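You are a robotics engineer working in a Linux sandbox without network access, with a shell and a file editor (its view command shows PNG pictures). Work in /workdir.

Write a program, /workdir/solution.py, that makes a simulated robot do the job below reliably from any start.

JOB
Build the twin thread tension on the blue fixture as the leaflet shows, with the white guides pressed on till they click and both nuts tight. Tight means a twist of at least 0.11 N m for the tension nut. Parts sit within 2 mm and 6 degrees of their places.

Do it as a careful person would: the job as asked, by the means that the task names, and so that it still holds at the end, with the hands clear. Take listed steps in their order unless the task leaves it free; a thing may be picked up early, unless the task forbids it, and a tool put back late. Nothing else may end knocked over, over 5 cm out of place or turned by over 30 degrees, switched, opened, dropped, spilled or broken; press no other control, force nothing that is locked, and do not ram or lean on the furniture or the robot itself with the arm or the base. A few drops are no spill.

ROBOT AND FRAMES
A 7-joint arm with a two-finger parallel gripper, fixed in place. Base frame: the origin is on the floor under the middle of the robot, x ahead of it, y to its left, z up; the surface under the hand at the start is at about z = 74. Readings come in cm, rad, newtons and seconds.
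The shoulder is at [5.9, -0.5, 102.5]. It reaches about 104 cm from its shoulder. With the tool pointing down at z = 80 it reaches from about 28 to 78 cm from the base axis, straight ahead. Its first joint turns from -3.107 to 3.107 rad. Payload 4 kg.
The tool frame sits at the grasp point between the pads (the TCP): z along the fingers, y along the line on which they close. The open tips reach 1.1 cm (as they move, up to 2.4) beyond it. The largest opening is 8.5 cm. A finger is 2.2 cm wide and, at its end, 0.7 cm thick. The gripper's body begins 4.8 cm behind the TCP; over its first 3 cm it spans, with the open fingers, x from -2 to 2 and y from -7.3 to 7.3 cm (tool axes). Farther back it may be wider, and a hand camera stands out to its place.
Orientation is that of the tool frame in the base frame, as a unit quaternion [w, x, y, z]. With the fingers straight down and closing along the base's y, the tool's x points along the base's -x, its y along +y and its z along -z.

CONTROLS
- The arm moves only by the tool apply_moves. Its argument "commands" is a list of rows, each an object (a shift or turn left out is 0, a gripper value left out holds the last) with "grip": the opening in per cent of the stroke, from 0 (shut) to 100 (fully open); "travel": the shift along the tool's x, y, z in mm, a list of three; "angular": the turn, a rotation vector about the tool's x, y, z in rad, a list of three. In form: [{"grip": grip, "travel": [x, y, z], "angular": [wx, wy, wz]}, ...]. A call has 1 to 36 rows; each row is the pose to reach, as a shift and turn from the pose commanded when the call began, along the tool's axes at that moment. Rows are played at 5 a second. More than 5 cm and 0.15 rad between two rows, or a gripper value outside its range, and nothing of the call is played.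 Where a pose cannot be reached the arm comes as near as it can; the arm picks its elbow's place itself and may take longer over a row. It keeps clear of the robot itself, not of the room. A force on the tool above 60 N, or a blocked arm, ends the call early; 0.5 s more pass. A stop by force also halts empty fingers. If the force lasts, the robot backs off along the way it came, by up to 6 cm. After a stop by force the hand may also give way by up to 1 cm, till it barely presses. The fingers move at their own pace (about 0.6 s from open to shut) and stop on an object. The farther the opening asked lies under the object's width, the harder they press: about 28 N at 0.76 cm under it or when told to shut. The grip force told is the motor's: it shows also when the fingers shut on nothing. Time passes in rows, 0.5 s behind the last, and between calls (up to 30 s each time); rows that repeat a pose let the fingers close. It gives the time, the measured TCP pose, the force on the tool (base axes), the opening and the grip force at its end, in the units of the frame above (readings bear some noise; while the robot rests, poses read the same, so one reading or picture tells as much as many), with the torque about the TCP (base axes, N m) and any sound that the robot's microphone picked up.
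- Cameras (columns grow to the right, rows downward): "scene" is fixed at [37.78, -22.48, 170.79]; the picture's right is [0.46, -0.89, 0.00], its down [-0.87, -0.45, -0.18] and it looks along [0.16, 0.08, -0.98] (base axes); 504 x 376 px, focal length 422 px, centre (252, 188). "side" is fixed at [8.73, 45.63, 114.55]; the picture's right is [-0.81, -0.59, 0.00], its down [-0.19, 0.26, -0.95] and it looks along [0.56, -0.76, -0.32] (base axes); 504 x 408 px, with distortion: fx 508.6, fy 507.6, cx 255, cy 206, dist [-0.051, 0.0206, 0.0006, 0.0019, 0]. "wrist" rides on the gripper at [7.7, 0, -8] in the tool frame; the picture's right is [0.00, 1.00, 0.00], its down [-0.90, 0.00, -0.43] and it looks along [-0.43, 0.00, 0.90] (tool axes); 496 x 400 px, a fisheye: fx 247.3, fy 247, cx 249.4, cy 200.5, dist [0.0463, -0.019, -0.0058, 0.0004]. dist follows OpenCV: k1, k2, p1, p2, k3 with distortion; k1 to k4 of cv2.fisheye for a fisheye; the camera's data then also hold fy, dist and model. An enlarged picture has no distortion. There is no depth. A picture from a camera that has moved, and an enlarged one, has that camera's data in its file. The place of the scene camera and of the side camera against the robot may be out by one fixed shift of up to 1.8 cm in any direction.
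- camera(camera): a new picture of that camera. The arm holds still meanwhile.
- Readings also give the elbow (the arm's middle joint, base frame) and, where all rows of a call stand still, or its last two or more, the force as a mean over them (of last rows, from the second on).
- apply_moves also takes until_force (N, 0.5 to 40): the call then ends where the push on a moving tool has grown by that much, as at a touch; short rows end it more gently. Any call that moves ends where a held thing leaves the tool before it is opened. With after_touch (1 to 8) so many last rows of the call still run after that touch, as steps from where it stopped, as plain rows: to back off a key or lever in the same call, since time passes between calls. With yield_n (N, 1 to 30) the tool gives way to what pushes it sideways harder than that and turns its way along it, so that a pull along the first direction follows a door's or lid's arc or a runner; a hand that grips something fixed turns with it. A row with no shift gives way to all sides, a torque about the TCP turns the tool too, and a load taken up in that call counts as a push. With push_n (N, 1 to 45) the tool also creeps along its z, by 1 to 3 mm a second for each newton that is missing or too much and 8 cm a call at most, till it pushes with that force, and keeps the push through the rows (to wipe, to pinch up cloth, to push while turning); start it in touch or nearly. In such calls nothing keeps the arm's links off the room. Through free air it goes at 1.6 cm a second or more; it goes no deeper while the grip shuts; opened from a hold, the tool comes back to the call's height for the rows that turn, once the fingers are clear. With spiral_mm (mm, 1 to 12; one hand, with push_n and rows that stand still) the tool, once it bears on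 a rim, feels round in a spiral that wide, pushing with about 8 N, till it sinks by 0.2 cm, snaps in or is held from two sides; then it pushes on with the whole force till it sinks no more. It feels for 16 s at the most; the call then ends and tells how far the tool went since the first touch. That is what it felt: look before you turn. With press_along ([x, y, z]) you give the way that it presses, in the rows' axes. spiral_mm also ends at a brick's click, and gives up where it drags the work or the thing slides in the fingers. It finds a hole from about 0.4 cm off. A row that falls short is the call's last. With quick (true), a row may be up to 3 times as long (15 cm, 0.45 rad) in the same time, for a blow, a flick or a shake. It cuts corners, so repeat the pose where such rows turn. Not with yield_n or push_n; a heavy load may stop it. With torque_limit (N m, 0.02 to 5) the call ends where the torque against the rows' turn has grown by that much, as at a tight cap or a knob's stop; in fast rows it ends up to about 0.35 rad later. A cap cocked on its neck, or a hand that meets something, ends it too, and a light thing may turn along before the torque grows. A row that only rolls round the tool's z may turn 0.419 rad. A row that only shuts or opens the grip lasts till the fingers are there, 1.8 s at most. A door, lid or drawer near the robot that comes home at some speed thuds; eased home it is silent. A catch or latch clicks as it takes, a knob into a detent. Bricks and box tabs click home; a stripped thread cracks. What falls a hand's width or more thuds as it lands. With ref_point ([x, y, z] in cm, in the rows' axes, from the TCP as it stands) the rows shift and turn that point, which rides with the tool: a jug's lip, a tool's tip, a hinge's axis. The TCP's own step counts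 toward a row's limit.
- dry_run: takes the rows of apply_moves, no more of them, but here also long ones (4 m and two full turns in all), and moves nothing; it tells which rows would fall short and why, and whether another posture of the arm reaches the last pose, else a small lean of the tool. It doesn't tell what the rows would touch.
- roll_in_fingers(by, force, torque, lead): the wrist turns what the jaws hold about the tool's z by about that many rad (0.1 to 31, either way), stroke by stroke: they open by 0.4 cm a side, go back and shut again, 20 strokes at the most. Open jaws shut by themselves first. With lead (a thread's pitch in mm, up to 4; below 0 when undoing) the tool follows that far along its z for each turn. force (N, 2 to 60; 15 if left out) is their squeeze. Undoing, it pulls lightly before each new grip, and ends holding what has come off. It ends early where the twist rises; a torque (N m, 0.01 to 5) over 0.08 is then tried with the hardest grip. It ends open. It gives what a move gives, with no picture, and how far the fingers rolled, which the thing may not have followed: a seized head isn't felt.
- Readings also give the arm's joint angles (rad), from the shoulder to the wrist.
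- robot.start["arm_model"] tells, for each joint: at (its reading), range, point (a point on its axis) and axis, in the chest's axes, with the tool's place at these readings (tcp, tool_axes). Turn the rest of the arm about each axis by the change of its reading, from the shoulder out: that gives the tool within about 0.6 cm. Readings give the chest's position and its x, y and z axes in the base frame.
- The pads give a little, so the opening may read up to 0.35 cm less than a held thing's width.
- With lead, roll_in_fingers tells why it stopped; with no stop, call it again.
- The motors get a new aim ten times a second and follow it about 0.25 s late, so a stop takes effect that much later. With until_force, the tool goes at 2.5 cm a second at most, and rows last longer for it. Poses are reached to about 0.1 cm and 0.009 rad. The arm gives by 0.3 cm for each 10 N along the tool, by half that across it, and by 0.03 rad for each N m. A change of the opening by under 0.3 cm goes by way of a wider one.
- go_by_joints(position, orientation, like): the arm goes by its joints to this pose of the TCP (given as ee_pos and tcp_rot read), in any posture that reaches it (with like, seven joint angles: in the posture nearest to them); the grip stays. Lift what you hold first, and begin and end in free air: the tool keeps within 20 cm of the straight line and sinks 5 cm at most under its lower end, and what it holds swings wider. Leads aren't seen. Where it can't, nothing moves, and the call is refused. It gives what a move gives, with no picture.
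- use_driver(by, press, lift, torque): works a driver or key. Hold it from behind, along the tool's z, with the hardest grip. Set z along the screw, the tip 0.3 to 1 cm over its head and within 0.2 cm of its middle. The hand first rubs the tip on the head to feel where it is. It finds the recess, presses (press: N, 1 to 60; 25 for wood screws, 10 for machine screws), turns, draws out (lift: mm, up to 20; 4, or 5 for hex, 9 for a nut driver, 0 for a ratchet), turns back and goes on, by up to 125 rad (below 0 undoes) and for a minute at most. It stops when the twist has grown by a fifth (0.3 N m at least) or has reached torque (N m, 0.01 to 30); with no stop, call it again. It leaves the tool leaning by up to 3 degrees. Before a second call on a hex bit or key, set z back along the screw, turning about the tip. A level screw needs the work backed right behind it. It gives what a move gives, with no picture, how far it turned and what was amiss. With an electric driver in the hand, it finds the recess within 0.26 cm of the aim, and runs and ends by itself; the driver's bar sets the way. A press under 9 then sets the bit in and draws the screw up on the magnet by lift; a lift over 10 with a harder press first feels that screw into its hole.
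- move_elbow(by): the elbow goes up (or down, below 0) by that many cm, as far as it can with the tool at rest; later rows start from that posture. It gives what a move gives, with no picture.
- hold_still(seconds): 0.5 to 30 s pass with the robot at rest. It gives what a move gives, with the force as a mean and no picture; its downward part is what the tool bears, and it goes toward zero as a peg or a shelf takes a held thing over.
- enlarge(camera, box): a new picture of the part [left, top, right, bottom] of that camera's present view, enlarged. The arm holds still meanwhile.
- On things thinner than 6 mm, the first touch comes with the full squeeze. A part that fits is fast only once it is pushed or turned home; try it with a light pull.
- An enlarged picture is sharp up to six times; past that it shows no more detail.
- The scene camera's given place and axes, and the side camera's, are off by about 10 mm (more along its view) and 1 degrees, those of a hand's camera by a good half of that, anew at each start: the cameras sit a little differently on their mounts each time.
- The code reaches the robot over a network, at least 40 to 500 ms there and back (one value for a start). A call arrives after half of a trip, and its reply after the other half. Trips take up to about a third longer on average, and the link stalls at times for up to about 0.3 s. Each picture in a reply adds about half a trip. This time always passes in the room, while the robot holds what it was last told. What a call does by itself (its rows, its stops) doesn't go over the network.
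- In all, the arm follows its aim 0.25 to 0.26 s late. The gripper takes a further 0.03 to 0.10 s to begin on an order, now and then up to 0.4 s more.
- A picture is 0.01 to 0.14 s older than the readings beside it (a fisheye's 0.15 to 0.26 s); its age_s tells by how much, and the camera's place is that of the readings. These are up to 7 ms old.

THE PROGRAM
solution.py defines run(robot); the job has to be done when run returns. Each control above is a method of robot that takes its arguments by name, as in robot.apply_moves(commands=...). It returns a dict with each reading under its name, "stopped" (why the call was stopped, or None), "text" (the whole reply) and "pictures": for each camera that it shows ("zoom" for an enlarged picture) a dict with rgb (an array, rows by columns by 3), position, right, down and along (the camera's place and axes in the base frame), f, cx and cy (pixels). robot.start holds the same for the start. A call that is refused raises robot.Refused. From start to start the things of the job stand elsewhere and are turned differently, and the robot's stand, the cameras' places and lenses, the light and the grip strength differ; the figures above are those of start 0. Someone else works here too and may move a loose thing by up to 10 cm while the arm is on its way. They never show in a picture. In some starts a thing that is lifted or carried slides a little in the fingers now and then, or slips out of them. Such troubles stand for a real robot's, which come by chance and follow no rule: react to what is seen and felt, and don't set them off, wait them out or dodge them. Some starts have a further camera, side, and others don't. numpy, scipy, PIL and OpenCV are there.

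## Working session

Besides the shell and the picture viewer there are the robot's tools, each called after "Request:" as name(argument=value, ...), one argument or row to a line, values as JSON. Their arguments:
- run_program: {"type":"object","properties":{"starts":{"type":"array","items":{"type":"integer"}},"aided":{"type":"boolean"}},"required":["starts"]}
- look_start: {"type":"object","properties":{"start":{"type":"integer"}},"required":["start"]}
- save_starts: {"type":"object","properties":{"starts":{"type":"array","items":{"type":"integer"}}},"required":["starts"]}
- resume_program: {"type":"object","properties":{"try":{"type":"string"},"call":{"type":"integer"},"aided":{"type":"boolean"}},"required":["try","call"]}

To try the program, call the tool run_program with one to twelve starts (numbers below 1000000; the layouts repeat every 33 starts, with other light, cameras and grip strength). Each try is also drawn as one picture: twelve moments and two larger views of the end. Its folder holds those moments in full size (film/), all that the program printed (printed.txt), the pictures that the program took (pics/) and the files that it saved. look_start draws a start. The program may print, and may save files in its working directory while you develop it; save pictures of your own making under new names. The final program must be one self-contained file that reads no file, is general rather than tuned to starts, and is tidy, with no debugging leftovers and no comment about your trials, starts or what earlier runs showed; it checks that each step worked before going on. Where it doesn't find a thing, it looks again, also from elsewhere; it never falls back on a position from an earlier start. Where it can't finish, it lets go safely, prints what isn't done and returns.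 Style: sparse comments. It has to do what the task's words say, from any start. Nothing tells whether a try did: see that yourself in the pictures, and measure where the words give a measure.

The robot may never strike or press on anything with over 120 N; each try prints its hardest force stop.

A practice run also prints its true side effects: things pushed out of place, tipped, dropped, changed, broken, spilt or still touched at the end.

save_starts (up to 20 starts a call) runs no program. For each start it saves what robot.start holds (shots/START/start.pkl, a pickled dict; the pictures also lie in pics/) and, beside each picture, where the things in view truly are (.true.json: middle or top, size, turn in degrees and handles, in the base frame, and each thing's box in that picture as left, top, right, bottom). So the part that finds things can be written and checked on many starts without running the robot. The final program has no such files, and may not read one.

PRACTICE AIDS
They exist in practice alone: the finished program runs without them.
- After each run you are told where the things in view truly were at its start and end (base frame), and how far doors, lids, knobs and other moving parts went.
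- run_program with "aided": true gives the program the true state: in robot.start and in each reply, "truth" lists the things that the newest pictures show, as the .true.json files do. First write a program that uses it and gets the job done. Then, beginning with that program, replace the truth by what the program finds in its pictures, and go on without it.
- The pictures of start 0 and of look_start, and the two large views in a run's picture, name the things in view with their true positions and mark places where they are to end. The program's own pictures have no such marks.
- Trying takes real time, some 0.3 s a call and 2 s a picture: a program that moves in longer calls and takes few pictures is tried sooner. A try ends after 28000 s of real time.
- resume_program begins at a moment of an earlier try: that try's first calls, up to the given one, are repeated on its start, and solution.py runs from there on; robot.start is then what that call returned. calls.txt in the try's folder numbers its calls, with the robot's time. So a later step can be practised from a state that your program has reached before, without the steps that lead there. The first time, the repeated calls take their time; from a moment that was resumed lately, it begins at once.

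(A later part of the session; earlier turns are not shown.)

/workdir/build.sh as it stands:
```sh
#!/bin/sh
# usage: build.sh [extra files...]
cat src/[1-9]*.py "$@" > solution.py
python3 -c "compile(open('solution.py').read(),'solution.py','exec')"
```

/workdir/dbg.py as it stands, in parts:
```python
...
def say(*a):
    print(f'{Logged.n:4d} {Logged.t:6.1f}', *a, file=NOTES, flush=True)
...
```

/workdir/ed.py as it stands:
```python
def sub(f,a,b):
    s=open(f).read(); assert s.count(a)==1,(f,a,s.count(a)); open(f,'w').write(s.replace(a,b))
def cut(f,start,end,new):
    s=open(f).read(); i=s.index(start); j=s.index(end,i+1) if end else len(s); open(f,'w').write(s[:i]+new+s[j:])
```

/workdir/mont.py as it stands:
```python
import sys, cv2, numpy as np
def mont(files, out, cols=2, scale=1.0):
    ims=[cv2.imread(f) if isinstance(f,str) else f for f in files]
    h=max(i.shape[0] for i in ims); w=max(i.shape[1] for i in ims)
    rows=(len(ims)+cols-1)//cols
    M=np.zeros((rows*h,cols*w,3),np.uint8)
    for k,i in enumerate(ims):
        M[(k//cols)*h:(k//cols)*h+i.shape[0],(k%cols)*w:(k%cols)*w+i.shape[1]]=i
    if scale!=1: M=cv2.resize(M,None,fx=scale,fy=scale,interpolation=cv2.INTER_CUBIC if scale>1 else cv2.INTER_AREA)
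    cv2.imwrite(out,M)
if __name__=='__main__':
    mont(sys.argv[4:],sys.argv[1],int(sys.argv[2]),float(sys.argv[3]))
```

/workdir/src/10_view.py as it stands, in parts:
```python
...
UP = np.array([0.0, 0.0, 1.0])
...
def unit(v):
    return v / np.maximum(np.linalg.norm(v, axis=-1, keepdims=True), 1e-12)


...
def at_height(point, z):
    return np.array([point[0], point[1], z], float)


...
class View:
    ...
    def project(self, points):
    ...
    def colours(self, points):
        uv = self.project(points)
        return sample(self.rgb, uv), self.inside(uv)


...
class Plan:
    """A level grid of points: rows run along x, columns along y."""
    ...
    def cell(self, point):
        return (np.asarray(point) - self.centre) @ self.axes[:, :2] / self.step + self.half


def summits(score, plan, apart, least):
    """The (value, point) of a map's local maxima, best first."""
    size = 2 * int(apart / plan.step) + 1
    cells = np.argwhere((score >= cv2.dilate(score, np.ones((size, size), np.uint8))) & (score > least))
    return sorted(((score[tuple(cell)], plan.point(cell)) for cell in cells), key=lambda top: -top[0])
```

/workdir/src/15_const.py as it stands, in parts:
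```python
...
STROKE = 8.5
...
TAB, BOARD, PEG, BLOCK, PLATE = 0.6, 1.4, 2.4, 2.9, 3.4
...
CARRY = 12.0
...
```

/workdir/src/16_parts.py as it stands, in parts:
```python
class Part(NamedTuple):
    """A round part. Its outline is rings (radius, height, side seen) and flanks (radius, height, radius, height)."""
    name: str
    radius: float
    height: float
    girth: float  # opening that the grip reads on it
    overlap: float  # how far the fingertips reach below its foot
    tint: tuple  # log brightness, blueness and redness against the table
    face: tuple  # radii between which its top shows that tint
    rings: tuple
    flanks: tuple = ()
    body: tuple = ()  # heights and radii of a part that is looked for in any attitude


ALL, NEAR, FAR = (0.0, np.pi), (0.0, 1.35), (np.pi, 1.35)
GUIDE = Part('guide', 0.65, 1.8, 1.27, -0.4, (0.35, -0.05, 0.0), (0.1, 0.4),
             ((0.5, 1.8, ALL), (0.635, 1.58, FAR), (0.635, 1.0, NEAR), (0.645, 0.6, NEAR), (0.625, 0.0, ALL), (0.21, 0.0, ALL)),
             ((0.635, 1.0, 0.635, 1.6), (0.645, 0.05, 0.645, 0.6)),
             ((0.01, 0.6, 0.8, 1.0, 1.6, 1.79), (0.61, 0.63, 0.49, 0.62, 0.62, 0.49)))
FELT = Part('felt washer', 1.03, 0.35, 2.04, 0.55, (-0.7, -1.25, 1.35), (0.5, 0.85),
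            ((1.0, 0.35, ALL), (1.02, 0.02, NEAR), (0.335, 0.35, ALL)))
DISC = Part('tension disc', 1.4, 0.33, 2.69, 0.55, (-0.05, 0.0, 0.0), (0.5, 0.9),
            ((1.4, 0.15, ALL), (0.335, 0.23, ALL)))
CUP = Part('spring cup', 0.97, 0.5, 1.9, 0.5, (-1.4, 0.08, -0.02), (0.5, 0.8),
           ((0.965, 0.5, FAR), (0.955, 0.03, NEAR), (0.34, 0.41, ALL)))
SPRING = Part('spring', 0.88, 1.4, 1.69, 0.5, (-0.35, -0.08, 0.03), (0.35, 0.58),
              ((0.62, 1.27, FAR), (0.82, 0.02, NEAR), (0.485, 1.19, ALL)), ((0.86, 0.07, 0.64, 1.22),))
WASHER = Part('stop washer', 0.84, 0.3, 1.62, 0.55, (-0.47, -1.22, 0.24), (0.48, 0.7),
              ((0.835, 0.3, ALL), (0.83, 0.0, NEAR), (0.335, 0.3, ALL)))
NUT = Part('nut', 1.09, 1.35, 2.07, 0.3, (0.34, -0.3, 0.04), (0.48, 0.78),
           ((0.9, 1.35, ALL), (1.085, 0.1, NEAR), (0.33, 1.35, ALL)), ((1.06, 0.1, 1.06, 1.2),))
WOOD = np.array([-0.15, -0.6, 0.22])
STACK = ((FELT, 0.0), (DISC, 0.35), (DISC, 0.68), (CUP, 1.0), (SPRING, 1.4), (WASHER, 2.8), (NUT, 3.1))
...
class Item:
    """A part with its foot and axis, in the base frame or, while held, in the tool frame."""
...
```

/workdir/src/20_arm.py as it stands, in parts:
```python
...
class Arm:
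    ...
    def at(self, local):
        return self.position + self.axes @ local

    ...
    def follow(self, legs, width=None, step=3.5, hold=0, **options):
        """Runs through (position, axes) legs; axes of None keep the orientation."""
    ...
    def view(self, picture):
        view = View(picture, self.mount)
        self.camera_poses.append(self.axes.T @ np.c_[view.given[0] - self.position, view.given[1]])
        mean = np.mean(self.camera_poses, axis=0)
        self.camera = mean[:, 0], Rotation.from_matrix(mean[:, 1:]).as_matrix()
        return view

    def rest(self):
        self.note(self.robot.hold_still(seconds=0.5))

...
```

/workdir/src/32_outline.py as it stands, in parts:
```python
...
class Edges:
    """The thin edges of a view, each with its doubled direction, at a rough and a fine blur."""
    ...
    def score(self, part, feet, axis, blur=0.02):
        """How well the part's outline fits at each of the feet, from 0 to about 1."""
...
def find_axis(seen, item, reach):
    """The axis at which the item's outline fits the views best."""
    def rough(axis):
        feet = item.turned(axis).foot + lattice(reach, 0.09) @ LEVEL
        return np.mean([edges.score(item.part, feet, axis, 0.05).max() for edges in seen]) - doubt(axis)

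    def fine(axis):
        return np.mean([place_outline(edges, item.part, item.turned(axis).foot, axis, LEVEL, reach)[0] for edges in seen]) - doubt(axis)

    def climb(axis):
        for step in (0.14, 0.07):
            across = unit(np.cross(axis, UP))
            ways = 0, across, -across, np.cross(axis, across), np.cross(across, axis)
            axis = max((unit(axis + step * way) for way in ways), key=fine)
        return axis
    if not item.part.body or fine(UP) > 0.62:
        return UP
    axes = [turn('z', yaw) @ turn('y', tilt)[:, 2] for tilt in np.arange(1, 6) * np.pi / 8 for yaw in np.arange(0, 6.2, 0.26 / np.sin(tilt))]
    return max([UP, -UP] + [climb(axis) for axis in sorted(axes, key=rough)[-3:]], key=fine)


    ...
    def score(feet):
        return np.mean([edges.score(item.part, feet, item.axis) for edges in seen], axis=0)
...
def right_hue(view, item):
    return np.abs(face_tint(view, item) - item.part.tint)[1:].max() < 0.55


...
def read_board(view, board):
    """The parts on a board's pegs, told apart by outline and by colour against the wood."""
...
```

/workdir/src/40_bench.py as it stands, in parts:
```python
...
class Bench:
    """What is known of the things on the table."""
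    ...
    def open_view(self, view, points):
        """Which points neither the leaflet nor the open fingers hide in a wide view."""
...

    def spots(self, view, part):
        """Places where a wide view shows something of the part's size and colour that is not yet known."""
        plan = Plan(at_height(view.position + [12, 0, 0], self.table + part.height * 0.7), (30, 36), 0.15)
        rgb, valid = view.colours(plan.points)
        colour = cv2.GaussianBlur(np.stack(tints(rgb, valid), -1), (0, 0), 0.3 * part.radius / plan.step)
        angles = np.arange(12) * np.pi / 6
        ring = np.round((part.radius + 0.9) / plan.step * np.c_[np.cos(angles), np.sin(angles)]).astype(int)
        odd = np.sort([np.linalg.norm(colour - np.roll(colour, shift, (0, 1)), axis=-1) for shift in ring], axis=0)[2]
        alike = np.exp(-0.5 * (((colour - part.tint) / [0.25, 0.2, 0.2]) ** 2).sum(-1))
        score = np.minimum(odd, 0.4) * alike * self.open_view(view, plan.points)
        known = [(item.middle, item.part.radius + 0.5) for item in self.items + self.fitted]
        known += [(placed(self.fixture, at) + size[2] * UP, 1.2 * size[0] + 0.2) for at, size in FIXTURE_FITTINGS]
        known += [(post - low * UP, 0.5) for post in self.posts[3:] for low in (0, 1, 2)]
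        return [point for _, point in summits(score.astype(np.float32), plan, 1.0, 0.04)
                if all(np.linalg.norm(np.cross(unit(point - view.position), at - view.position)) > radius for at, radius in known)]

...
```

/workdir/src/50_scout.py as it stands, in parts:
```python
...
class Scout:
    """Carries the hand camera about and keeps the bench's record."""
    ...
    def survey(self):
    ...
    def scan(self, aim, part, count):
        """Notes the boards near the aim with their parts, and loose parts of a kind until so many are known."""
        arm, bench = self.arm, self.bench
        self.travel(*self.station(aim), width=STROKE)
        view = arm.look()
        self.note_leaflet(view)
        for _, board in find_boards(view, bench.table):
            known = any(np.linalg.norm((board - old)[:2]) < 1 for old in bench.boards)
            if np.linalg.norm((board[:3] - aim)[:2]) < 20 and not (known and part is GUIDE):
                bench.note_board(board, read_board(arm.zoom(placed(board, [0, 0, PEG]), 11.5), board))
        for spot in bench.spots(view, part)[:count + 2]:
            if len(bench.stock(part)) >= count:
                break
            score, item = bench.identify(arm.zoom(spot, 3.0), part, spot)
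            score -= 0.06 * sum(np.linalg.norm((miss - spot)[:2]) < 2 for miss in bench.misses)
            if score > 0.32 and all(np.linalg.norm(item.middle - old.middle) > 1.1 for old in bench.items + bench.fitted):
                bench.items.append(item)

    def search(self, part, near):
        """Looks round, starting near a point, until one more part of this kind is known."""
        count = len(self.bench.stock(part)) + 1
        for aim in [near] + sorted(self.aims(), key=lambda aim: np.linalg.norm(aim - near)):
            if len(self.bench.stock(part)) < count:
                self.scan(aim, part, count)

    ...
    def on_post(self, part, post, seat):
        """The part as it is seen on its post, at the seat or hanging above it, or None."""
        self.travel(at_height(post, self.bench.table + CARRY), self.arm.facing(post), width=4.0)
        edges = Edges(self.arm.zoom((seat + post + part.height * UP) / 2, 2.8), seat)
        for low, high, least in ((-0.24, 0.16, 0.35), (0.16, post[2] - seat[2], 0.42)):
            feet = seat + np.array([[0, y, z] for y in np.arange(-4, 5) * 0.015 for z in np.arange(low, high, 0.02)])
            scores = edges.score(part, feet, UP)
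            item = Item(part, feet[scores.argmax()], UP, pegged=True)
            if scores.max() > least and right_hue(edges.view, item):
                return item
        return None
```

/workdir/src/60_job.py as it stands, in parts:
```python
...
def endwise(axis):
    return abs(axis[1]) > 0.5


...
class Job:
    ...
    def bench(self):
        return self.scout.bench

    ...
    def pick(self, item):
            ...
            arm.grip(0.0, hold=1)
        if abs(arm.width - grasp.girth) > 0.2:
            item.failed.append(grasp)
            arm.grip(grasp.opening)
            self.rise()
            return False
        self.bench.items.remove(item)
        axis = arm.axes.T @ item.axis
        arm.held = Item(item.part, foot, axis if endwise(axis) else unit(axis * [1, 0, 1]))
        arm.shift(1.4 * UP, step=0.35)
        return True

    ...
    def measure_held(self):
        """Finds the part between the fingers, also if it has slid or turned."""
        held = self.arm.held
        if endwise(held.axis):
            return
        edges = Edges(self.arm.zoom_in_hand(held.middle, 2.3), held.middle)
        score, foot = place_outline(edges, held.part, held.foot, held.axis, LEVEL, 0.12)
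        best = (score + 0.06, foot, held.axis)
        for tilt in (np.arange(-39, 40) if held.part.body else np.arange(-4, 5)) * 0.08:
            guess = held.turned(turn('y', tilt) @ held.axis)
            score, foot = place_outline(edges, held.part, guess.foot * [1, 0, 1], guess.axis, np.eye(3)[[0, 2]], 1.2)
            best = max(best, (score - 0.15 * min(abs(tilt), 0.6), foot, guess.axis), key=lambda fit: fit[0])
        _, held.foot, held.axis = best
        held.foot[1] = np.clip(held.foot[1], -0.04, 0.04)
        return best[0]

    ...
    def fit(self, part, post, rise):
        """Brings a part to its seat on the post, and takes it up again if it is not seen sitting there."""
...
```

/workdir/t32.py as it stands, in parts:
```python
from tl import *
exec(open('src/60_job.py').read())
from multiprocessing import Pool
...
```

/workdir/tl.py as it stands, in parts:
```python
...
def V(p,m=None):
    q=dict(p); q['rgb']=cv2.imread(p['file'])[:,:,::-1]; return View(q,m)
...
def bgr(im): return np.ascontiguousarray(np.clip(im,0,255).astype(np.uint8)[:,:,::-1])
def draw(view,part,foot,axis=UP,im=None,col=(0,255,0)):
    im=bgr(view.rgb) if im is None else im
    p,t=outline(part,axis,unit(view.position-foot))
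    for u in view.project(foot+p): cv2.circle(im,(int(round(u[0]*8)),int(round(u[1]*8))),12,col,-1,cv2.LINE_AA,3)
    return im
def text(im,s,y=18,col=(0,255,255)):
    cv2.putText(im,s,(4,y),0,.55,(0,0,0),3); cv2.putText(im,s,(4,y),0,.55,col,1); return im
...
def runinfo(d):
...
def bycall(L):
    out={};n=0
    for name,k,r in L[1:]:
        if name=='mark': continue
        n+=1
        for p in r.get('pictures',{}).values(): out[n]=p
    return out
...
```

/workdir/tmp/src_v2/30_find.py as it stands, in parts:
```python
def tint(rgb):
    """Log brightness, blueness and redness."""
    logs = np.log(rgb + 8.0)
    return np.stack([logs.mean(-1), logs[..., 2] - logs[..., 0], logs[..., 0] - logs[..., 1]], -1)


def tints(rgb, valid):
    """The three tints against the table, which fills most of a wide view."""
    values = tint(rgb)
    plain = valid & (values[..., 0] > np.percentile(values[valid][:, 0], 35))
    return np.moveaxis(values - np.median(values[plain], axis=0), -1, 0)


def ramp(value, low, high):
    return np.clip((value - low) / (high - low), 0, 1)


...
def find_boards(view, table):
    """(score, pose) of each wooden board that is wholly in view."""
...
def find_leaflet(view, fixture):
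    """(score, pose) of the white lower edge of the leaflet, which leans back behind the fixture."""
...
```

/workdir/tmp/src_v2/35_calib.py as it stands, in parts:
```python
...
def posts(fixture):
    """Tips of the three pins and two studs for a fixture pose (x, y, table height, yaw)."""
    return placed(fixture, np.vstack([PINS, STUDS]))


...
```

```bash
cd /workdir; cat > t34.py <<'E'
from tl import *
ims=[]
for s,calls in ((0,(238,279,304)),(2,(253,291,312)),(3,(255,293,314))):
    d=f'runs/019_start{s}'; L,mount,fx=runinfo(d); P=bycall(L)
    for c in calls:
        v=V(P[c],mount); ps=posts(fx)[3:]; post=min(ps,key=lambda p:np.linalg.norm(v.project(p)-v.centre)); post=ps[0] if c!=calls[2] else ps[1]
        e=Edges(v,post-3.5*UP); zs=np.arange(0,1.0,0.04)
        sc=[e.score(DISC,at_height(post,fx[2]+PLATE+z)+np.array([[0,y,0] for y in np.arange(-4,5)*0.015]),UP).max() for z in zs]
        print(s,c,' '.join(f'{100*x:2.0f}' for x in sc),'best',zs[np.argmax(sc)].round(2))
        ims.append(text(draw(v,DISC,at_height(post,fx[2]+PLATE+zs[np.argmax(sc)])),f'{s} {c}'))
cv2.imwrite('tmp/m.png',np.vstack([np.hstack([cv2.resize(i,(420,420)) for i in ims[k:k+3]]) for k in (0,3,6)]))
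E
python3 t34.py
```

```text
0 238 21 21 23 26 30 35 43 56 67 63 50 41 44 44 39 35 37 42 42 36 32 26 22 19 17 best 0.32
0 279 23 24 28 30 35 46 57 65 62 52 43 44 43 40 36 37 41 42 39 34 31 28 23 19 18 best 0.28
0 304 16 14 12 12 13 14 16 21 30 37 38 37 39 43 56 66 68 58 49 47 42 36 33 36 37 best 0.64
2 253 27 32 39 49 59 66 65 57 44 38 39 39 40 40 43 43 39 35 31 28 24 20 19 18 20 best 0.2
2 291 24 28 36 45 57 68 71 65 52 42 39 40 40 41 41 43 43 39 34 30 27 23 20 19 21 best 0.24
2 312 13 13 14 16 19 24 28 29 27 26 27 28 30 32 36 39 41 42 47 51 55 57 57 54 48 best 0.84
3 255 24 28 31 31 34 46 61 71 65 54 46 44 41 38 36 39 45 43 34 26 23 23 21 20 18 best 0.28
3 293 27 26 29 31 33 37 48 64 72 64 50 44 43 40 36 36 41 45 39 31 26 23 22 21 18 best 0.32
3 314 18 17 17 19 24 30 31 30 33 34 35 36 38 42 52 64 69 62 53 48 42 39 37 33 37 best 0.64
```

View /workdir/tmp/m.png

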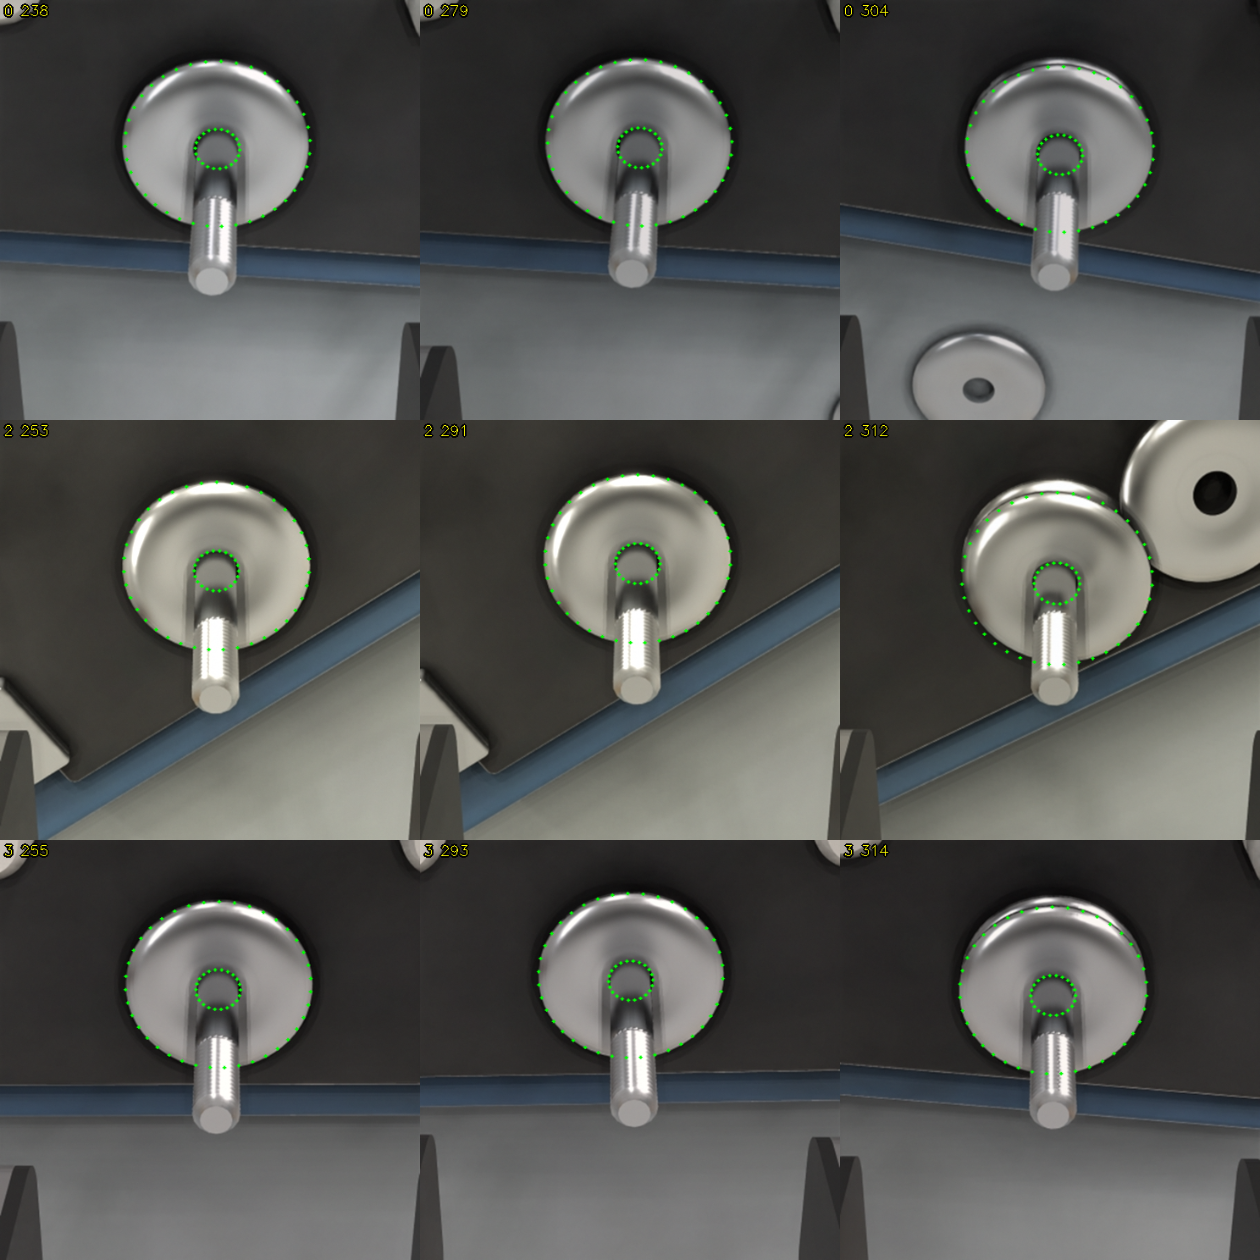

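```bash
cd /workdir; cat > t35.py <<'E'
from tl import *
ims=[]
for s,call,part,near in ((1,428,SPRING,[60.4,-25.5]),(2,405,SPRING,[61.55,-28.44]),(3,422,SPRING,[54.4,-34.3]),(1,428,DISC,[52,-5])):
    d=f'runs/019_start{s}'; L,mount,fx=runinfo(d); P=bycall(L)
    c=min((c for c in P if 'wrist' in P[c]['file']),key=lambda c:abs(c-call)); view=V(P[c],mount)
    plan = Plan(at_height(view.position + [12, 0, 0], fx[2] + part.height * 0.7), (30, 36), 0.15)
    rgb, valid = view.colours(plan.points)
    colour = cv2.GaussianBlur(np.stack(tints(rgb, valid), -1), (0, 0), 0.3 * part.radius / plan.step)
    angles = np.arange(12) * np.pi / 6
    ring = np.round((part.radius + 0.9) / plan.step * np.c_[np.cos(angles), np.sin(angles)]).astype(int)
    odd = np.sort([np.linalg.norm(colour - np.roll(colour, shift, (0, 1)), axis=-1) for shift in ring], axis=0)[2]
    for v,p in summits((odd*(np.linalg.norm(plan.points[...,:2]-near,axis=-1)<5)).astype(np.float32),plan,1.0,0.1)[:3]:
        print(s,c,part.name,p,v,colour[tuple(plan.cell(p).round().astype(int))])
    u=view.project(np.r_[near,74.5]).astype(int); im=bgr(view.rgb)[max(u[1]-50,0):u[1]+50,max(u[0]-50,0):u[0]+50]
    ims.append(cv2.resize(im,(400,400),interpolation=cv2.INTER_CUBIC))
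cv2.imwrite('tmp/m.png',np.hstack(ims))
E
python3 t35.py
```

```text
1 428 spring [ 61.625 -24.07   75.021] 0.6306838 [-0.933  0.009  0.005]
1 428 spring [ 64.175 -28.57   75.021] 0.35972598 [-0.573 -0.362  0.159]
1 428 spring [ 57.875 -28.27   75.021] 0.35466883 [-0.457 -0.305  0.137]
2 405 spring [ 63.871 -30.09   75.   ] 0.47292614 [-0.714 -1.087  0.286]
2 405 spring [ 59.821 -24.69   75.   ] 0.36547405 [-0.495 -0.345  0.148]
2 405 spring [ 64.321 -27.09   75.   ] 0.35773644 [-0.439 -0.315  0.135]
3 422 spring [ 52.273 -32.879  74.955] 0.88988847 [-1.116 -0.001 -0.002]
3 422 spring [ 54.823 -30.179  74.955] 0.40974444 [-0.994  0.229 -0.114]
3 422 spring [ 56.023 -31.529  74.955] 0.39767867 [-0.621  0.227 -0.112]
1 428 tension disc [55.325 -7.72  74.272] 0.83363974 [ 0.109 -0.072  0.037]
1 428 tension disc [55.025 -1.12  74.272] 0.5654096 [-0.02  -0.067  0.03 ]
1 428 tension disc [56.825 -4.57  74.272] 0.53254753 [-0.43  -0.021  0.021]
```

View /workdir/tmp/m.png

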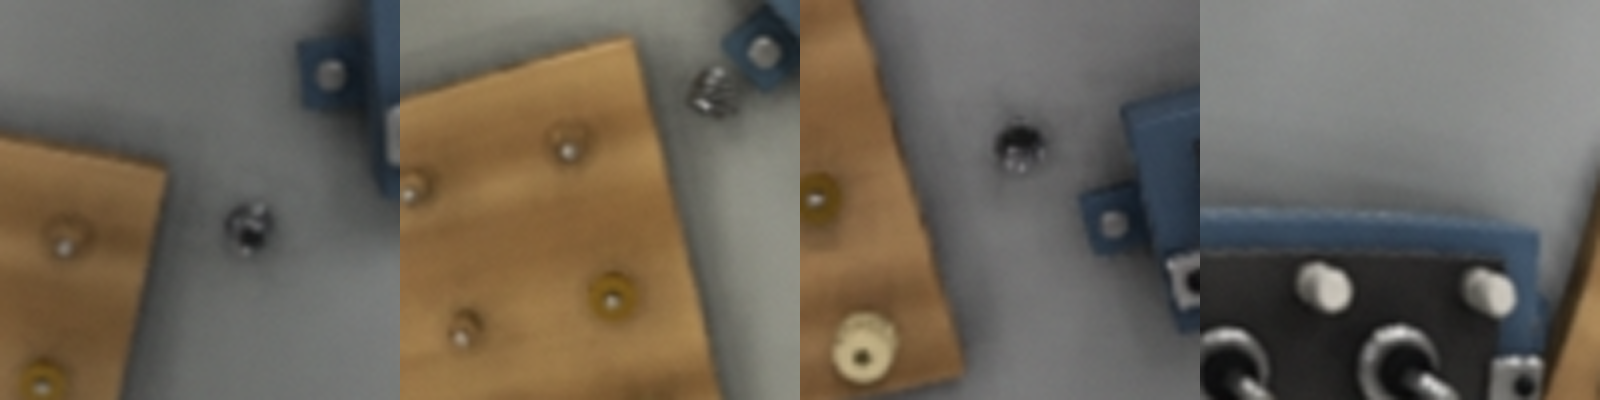

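```bash
cd /workdir; cat > t36.py <<'E'
from tl import *
import collections
D=collections.defaultdict(list)
for d in sorted(glob.glob('runs/016_*'))[:8]:
    L,mount,fx=runinfo(d); P=bycall(L)
    wides=[c for c in P if 'wrist' in P[c]['file'] and c<70]
    for c in wides[1:]:
        view=V(P[c],mount)
        for _,b in find_boards(view,fx[2]):
            z=[k for k in P if c<k<=c+2]
            if not z: continue
            items=read_board(V(P[z[0]],mount),b)
            for it in items:
                part=it.part
                plan = Plan(at_height(view.position + [12, 0, 0], it.foot[2] + part.height * 0.7), (30, 36), 0.15)
                rgb, valid = view.colours(plan.points)
                colour = cv2.GaussianBlur(np.stack(tints(rgb, valid), -1), (0, 0), 0.3 * part.radius / plan.step)
                D[part].append(colour[tuple(plan.cell(it.foot).round().astype(int))])
for p,v in D.items(): print(p.name,len(v),p.tint,np.median(v,0),np.std(v,0))
E
python3 t36.py
```

```text
tension disc 32 (-0.05, 0.0, 0.0) [-0.197 -0.053  0.03 ] [0.099 0.007 0.004]
felt washer 16 (-0.7, -1.25, 1.35) [-0.798 -1.004  1.045] [0.063 0.046 0.051]
stop washer 16 (-0.47, -1.22, 0.24) [-0.452 -0.7    0.207] [0.064 0.054 0.012]
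spring cup 16 (-1.4, 0.08, -0.02) [-1.039 -0.053  0.041] [0.093 0.023 0.011]
spring 16 (-0.35, -0.08, 0.03) [-0.653 -0.195  0.1  ] [0.086 0.037 0.016]
nut 16 (0.34, -0.3, 0.04) [-0.121 -0.411  0.096] [0.057 0.016 0.003]
```

```bash
cd /workdir; cp -r src tmp/src_v3; cat > /tmp/e1.py <<'E'
import sys; sys.path.insert(0,'/workdir')
from ed import *
f='src/16_parts.py'
sub(f,"""    face: tuple  # radii between which its top shows that tint
""","""    face: tuple  # radii between which its top shows that tint
    afar: float  # log brightness in a wide view
""")
sub(f,"(0.35, -0.05, 0.0), (0.1, 0.4),","(0.35, -0.05, 0.0), (0.1, 0.4), 0.35,")
sub(f,"(-0.7, -1.25, 1.35), (0.5, 0.85),","(-0.7, -1.25, 1.35), (0.5, 0.85), -0.8,")
sub(f,"(-0.05, 0.0, 0.0), (0.5, 0.9),","(-0.05, 0.0, 0.0), (0.5, 0.9), -0.15,")
sub(f,"(-1.4, 0.08, -0.02), (0.5, 0.8),","(-1.4, 0.08, -0.02), (0.5, 0.8), -1.25,")
sub(f,"(-0.35, -0.08, 0.03), (0.35, 0.58),","(-0.35, -0.08, 0.03), (0.35, 0.58), -0.9,")
sub(f,"(-0.47, -1.22, 0.24), (0.48, 0.7),","(-0.47, -1.22, 0.24), (0.48, 0.7), -0.6,")
sub(f,"(0.34, -0.3, 0.04), (0.48, 0.78),","(0.34, -0.3, 0.04), (0.48, 0.78), 0.0,")
sub(f,"((0.86, 0.07, 0.64, 1.22),))","((0.86, 0.07, 0.64, 1.22),),\n              ((0.01, 1.17), (0.78, 0.58)))")
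sub(f,"((1.06, 0.1, 1.06, 1.2),))","((1.06, 0.1, 1.06, 1.2),),\n           ((0.01, 1.2, 1.34), (1.03, 1.03, 0.87)))")
f='src/32_outline.py'
sub(f,"if not item.part.body or fine(UP) > 0.62:","if item.pegged or not item.part.body or fine(UP) > 0.62:")
f='src/40_bench.py'
sub(f,'''    def spots(self, view, part):
        """Places where a wide view shows something of the part's size and colour that is not yet known."""''','''    def spots(self, view, part, aim):
        """Places round the aim where a wide view shows something of the part's size and colour that is not yet known."""''')
sub(f,"""        alike = np.exp(-0.5 * (((colour - part.tint) / [0.25, 0.2, 0.2]) ** 2).sum(-1))
        score = np.minimum(odd, 0.4) * alike * self.open_view(view, plan.points)
""","""        unlike = (colour - [part.afar, *part.tint[1:]]) / (0.2 + 0.3 * np.abs([0.17, *part.tint[1:]]))
        score = np.minimum(odd, 0.4) * np.exp(-0.5 * (unlike ** 2).sum(-1)) * self.open_view(view, plan.points)
""")
sub(f,"""        return [point for _, point in summits(score.astype(np.float32), plan, 1.0, 0.04)
                if all(""","""        found = sorted(summits(score.astype(np.float32), plan, 1.0, 0.04), key=lambda top: (10 + np.linalg.norm(top[1] - aim)) / top[0])
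        return [point for _, point in found
                if all(""")
f='src/50_scout.py'
sub(f,"bench.spots(view, part)[:count + 2]","bench.spots(view, part, aim)[:count + 3]")
cut(f,"        for low, high, least in ((-0.24",None,"""
        def sighting(low, high):
            feet = seat + np.array([[0, y, z] for y in np.arange(-4, 5) * 0.015 for z in np.arange(low, high, 0.02)])
            scores = edges.score(part, feet, UP)
            return scores.max(), Item(part, feet[scores.argmax()], UP, pegged=True)
        twin = any(old.part is part and np.linalg.norm(old.foot - seat) < 1 for old in self.bench.fitted)
        beneath = sighting(-0.55, -0.24)[0] if twin else 0.0
        for low, high, least in ((-0.24, 0.16, 0.35), (0.16, post[2] - seat[2], 0.42)):
            score, item = sighting(low, high)
            if score > max(least, beneath) and right_hue(edges.view, item):
                return item
        return None
""")
E
python3 /tmp/e1.py; ./build.sh; cat > t37.py <<'E'
from tl import *
# twin margin in undisturbed runs
out=[]
for d in sorted(glob.glob('runs/016_*')+glob.glob('runs/017_*')):
    L,mount,fx=runinfo(d); P=bycall(L)
    ls=[l for l in open(d+'/notes.txt') if re.search(r'(on_post|seated) tension disc',l)]
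    for k,l in enumerate(ls[2:4]):
        c=int(l.split()[0]); v=V(P[c],mount); seat=at_height(posts(fx)[3+k],fx[2]+PLATE+0.68); e=Edges(v,seat)
        def s(lo,hi):
            feet = seat + np.array([[0, y, z] for y in np.arange(-4, 5) * 0.015 for z in np.arange(lo, hi, 0.02)]); return e.score(DISC,feet,UP).max()
        out.append((s(-.24,.16),s(-.55,-.24)))
out=np.array(out); print(len(out),np.sort(out[:,0]-out[:,1])[:8],out[:,0].min())
E
python3 t37.py
```

```text
42 [0.177 0.193 0.224 0.229 0.232 0.233 0.234 0.234] 0.6001034960865854
```

```bash
cd /workdir; python3 - <<'E'
import sys; sys.path.insert(0,'/workdir')
from ed import *
f='src/60_job.py'
sub(f,"axis if endwise(axis) else unit(axis * [1, 0, 1]))","axis if endwise(axis) else unit(axis * [1, 0, 1]), item.pegged)")
sub(f,"(np.arange(-39, 40) if held.part.body else np.arange(-4, 5))","(np.arange(-39, 40) if held.part.body and not held.pegged else np.arange(-4, 5))")
E
cat > t38.py <<'E'
from tl import *
for d in sorted(glob.glob('runs/016_*')+glob.glob('runs/017_*')):
    L,mount,fx=runinfo(d); P=bycall(L)
    notes=open(d+'/notes.txt').read().splitlines()
    G=[np.array([float(x) for x in m.group(2).split()]) for l in notes for m in [re.search(r'identify . guide .*-> \(([\d.]+) <guide \[([^\]]*)\]',l)] if m and float(m.group(1))>.4 and int(l.split()[0])<80]
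    scans=[(int(l.split()[0]),np.array([float(x) for x in m.group(1).split()])) for l in notes for m in [re.search(r'scan \[([^\]]*)\] guide 3',l)] if m][:2]
    b=Bench(fx); s=''
    for c,aim in scans:
        w=max(k for k in P if k<=c and 'wrist' in P[k]['file']); v=V(P[w],mount)
        if b.leaflet is None:
            sc,lf=find_leaflet(v,fx); b.leaflet=lf if sc>.6 else None
        s+=' | '+''.join('G' if any(np.linalg.norm((p-g)[:2])<2.5 for g in G) else '.' for p in b.spots(v,GUIDE,aim))
    print(d,s)
E
python3 t38.py
```

```text
runs/016_start39  | G....G. | GGG..
runs/016_start40  | GG..G... | G...
runs/016_start41  | .G..G.G | G...
runs/016_start42  | G.G.G..... | G..
runs/016_start43  | GG...G........ | ...
runs/016_start44  | G.....G. | G..
runs/016_start66  | GGG........... | G...
runs/016_start67  | GG.G...... | GG...
runs/016_start68  | GG.G......... | ..
runs/016_start69  | GGG.......... | G.......
runs/016_start70  | GGG....... | ..
runs/016_start71  | GGG.... | GG...
runs/017_start12  | GG...G.... | GG...
runs/017_start13  | GGG.... | G..
runs/017_start14  | G.G.... | .G...
runs/017_start15  | GGG.... | GG....
runs/017_start16  | GGG....... | ..
runs/017_start17  | G...G... | G.....
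runs/017_start18  | GGG.... | G...
runs/017_start19  | GGG............. | G...
runs/017_start20  | GGG....... | ...
runs/017_start21  | GGG.... | G..
runs/017_start22  | .G.... | G..
```

```bash
cd /workdir; sed -i 's/(10 + np.linalg.norm(top\[1\] - aim))/(1e4 + np.linalg.norm(top[1] - aim))/' src/40_bench.py; python3 t38.py > /tmp/a; sed -i 's/(1e4 + np.linalg.norm(top\[1\] - aim))/(30 + np.linalg.norm(top[1] - aim))/' src/40_bench.py; python3 t38.py > /tmp/b; paste /tmp/a <(cut -c18- /tmp/b) | column -t -s$'\t'
```

```text
bash: column: command not found
```

```bash
paste <(awk '{printf "%-50s\n",$0}' /tmp/a) <(cut -c18- /tmp/b)
```

```text
runs/016_start39  | G....G. | GGG..               	 | G....G. | GGG..
runs/016_start40  | GGG..... | G...               	 | GGG..... | G...
runs/016_start41  | GG....G | G...                	 | GG....G | G...
runs/016_start42  | GGG....... | G..              	 | GGG....... | G..
runs/016_start43  | GGG........... | ...          	 | GGG........... | ...
runs/016_start44  | G.G..... | G..                	 | G....G.. | G..
runs/016_start66  | GGG........... | G...         	 | GGG........... | G...
runs/016_start67  | GGG....... | GG...            	 | GGG....... | GG...
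runs/016_start68  | GGG.......... | ..            	 | GGG.......... | ..
runs/016_start69  | GGG.......... | G.......      	 | GGG.......... | G.......
runs/016_start70  | GGG....... | ..               	 | GGG....... | ..
runs/016_start71  | GGG.... | GG...               	 | GGG.... | GG...
runs/017_start12  | GGG....... | GG...            	 | GG..G..... | GG...
runs/017_start13  | GGG.... | G..                 	 | GGG.... | G..
runs/017_start14  | .GG.... | G....               	 | G.G.... | G....
runs/017_start15  | GGG.... | GG....              	 | GGG.... | GG....
runs/017_start16  | GGG....... | ..               	 | GGG....... | ..
runs/017_start17  | G.G..... | G.....             	 | G.G..... | G.....
runs/017_start18  | GGG.... | G...                	 | GGG.... | G...
runs/017_start19  | GGG............. | G...       	 | GGG............. | G...
runs/017_start20  | GGG....... | ...              	 | GGG....... | ...
runs/017_start21  | GGG.... | G..                 	 | GGG.... | G..
runs/017_start22  | .G.... | G..                  	 | .G.... | G..
```

```bash
cd /workdir; python3 - <<'E'
import sys; sys.path.insert(0,'/workdir')
from ed import *
f='src/40_bench.py'
sub(f,"""        found = sorted(summits(score.astype(np.float32), plan, 1.0, 0.04), key=lambda top: (30 + np.linalg.norm(top[1] - aim)) / top[0])
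        return [point for _, point in found
""","""        return [point for _, point in summits(score.astype(np.float32), plan, 1.0, 0.04)
""")
sub(f,"""        known = [(item.middle, item.part.radius + 0.5)""","""        score *= 1 + ramp(np.linalg.norm((plan.points - aim)[..., :2], axis=-1), 9, 5)
        known = [(item.middle, item.part.radius + 0.5)""")
E
python3 t38.py | cut -c6- | paste - - - 
cat > drops.py <<'E'


_travel = Scout.travel
_rng = np.random.default_rng()
TO_DROP = {'guide': 99, 'felt washer': 1, 'tension disc': 2, 'spring cup': 1, 'spring': 1, 'stop washer': 1, 'nut': 1}
def travel(self, position, axes, width=None):
    arm = self.arm
    if arm.held:
        TO_DROP[arm.held.part.name] -= 1
        if TO_DROP[arm.held.part.name] == 0:
            start = at_height(arm.position, self.bench.table + CARRY)
            frac = _rng.uniform(0.0, 0.6)
            arm.follow([(start, None), (start + frac * (position - start), None)])
            say('DROP', arm.held.part.name, frac, arm.at(arm.held.foot))
            arm.robot.apply_moves(commands=[{'grip': (arm.width + 0.5) / STROKE * 100}] * 2)
            arm.robot.apply_moves(commands=[{'travel': [0, 0, -30]}])
            arm.robot.apply_moves(commands=[{'grip': 0}] * 2)
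            arm.rest()
    _travel(self, position, axes, width)
Scout.travel = travel
def build(self):
    self.scout.survey()
    for part, rise in STACK:
        try:
            self.fit(part, self.bench.posts[3], rise)
        except Trouble as t:
            say('GAVE UP', t); print('GAVE UP', t)
            break
Job.build = build
E
./build.sh dbg.py drops.py
```

```text
016_start39  | G....G. | GGG....	016_start40  | GGG..... | G....	016_start41  | .GG...G.. | G...
016_start42  | .GGG....... | G...	016_start43  | .GG.G......... | ...	016_start44  | G...G... | G..
016_start66  | GGG............ | G...	016_start67  | GGG....... | GG...	016_start68  | GGG......... | ..
016_start69  | GGG.......... | G.......	016_start70  | GGG...... | ..	016_start71  | GGG...... | GG....
017_start12  | GGG....... | GG....	017_start13  | GGG..... | G.....	017_start14  | .GG.... | G.....
017_start15  | GGG.... | GG....	017_start16  | GGG....... | ..	017_start17  | G.G..... | G.....
017_start18  | GGG...... | G....	017_start19  | GGG............. | G....	017_start20  | GGG........ | ...
017_start21  | GGG..... | G..	017_start22  | .G.... | G..	
```

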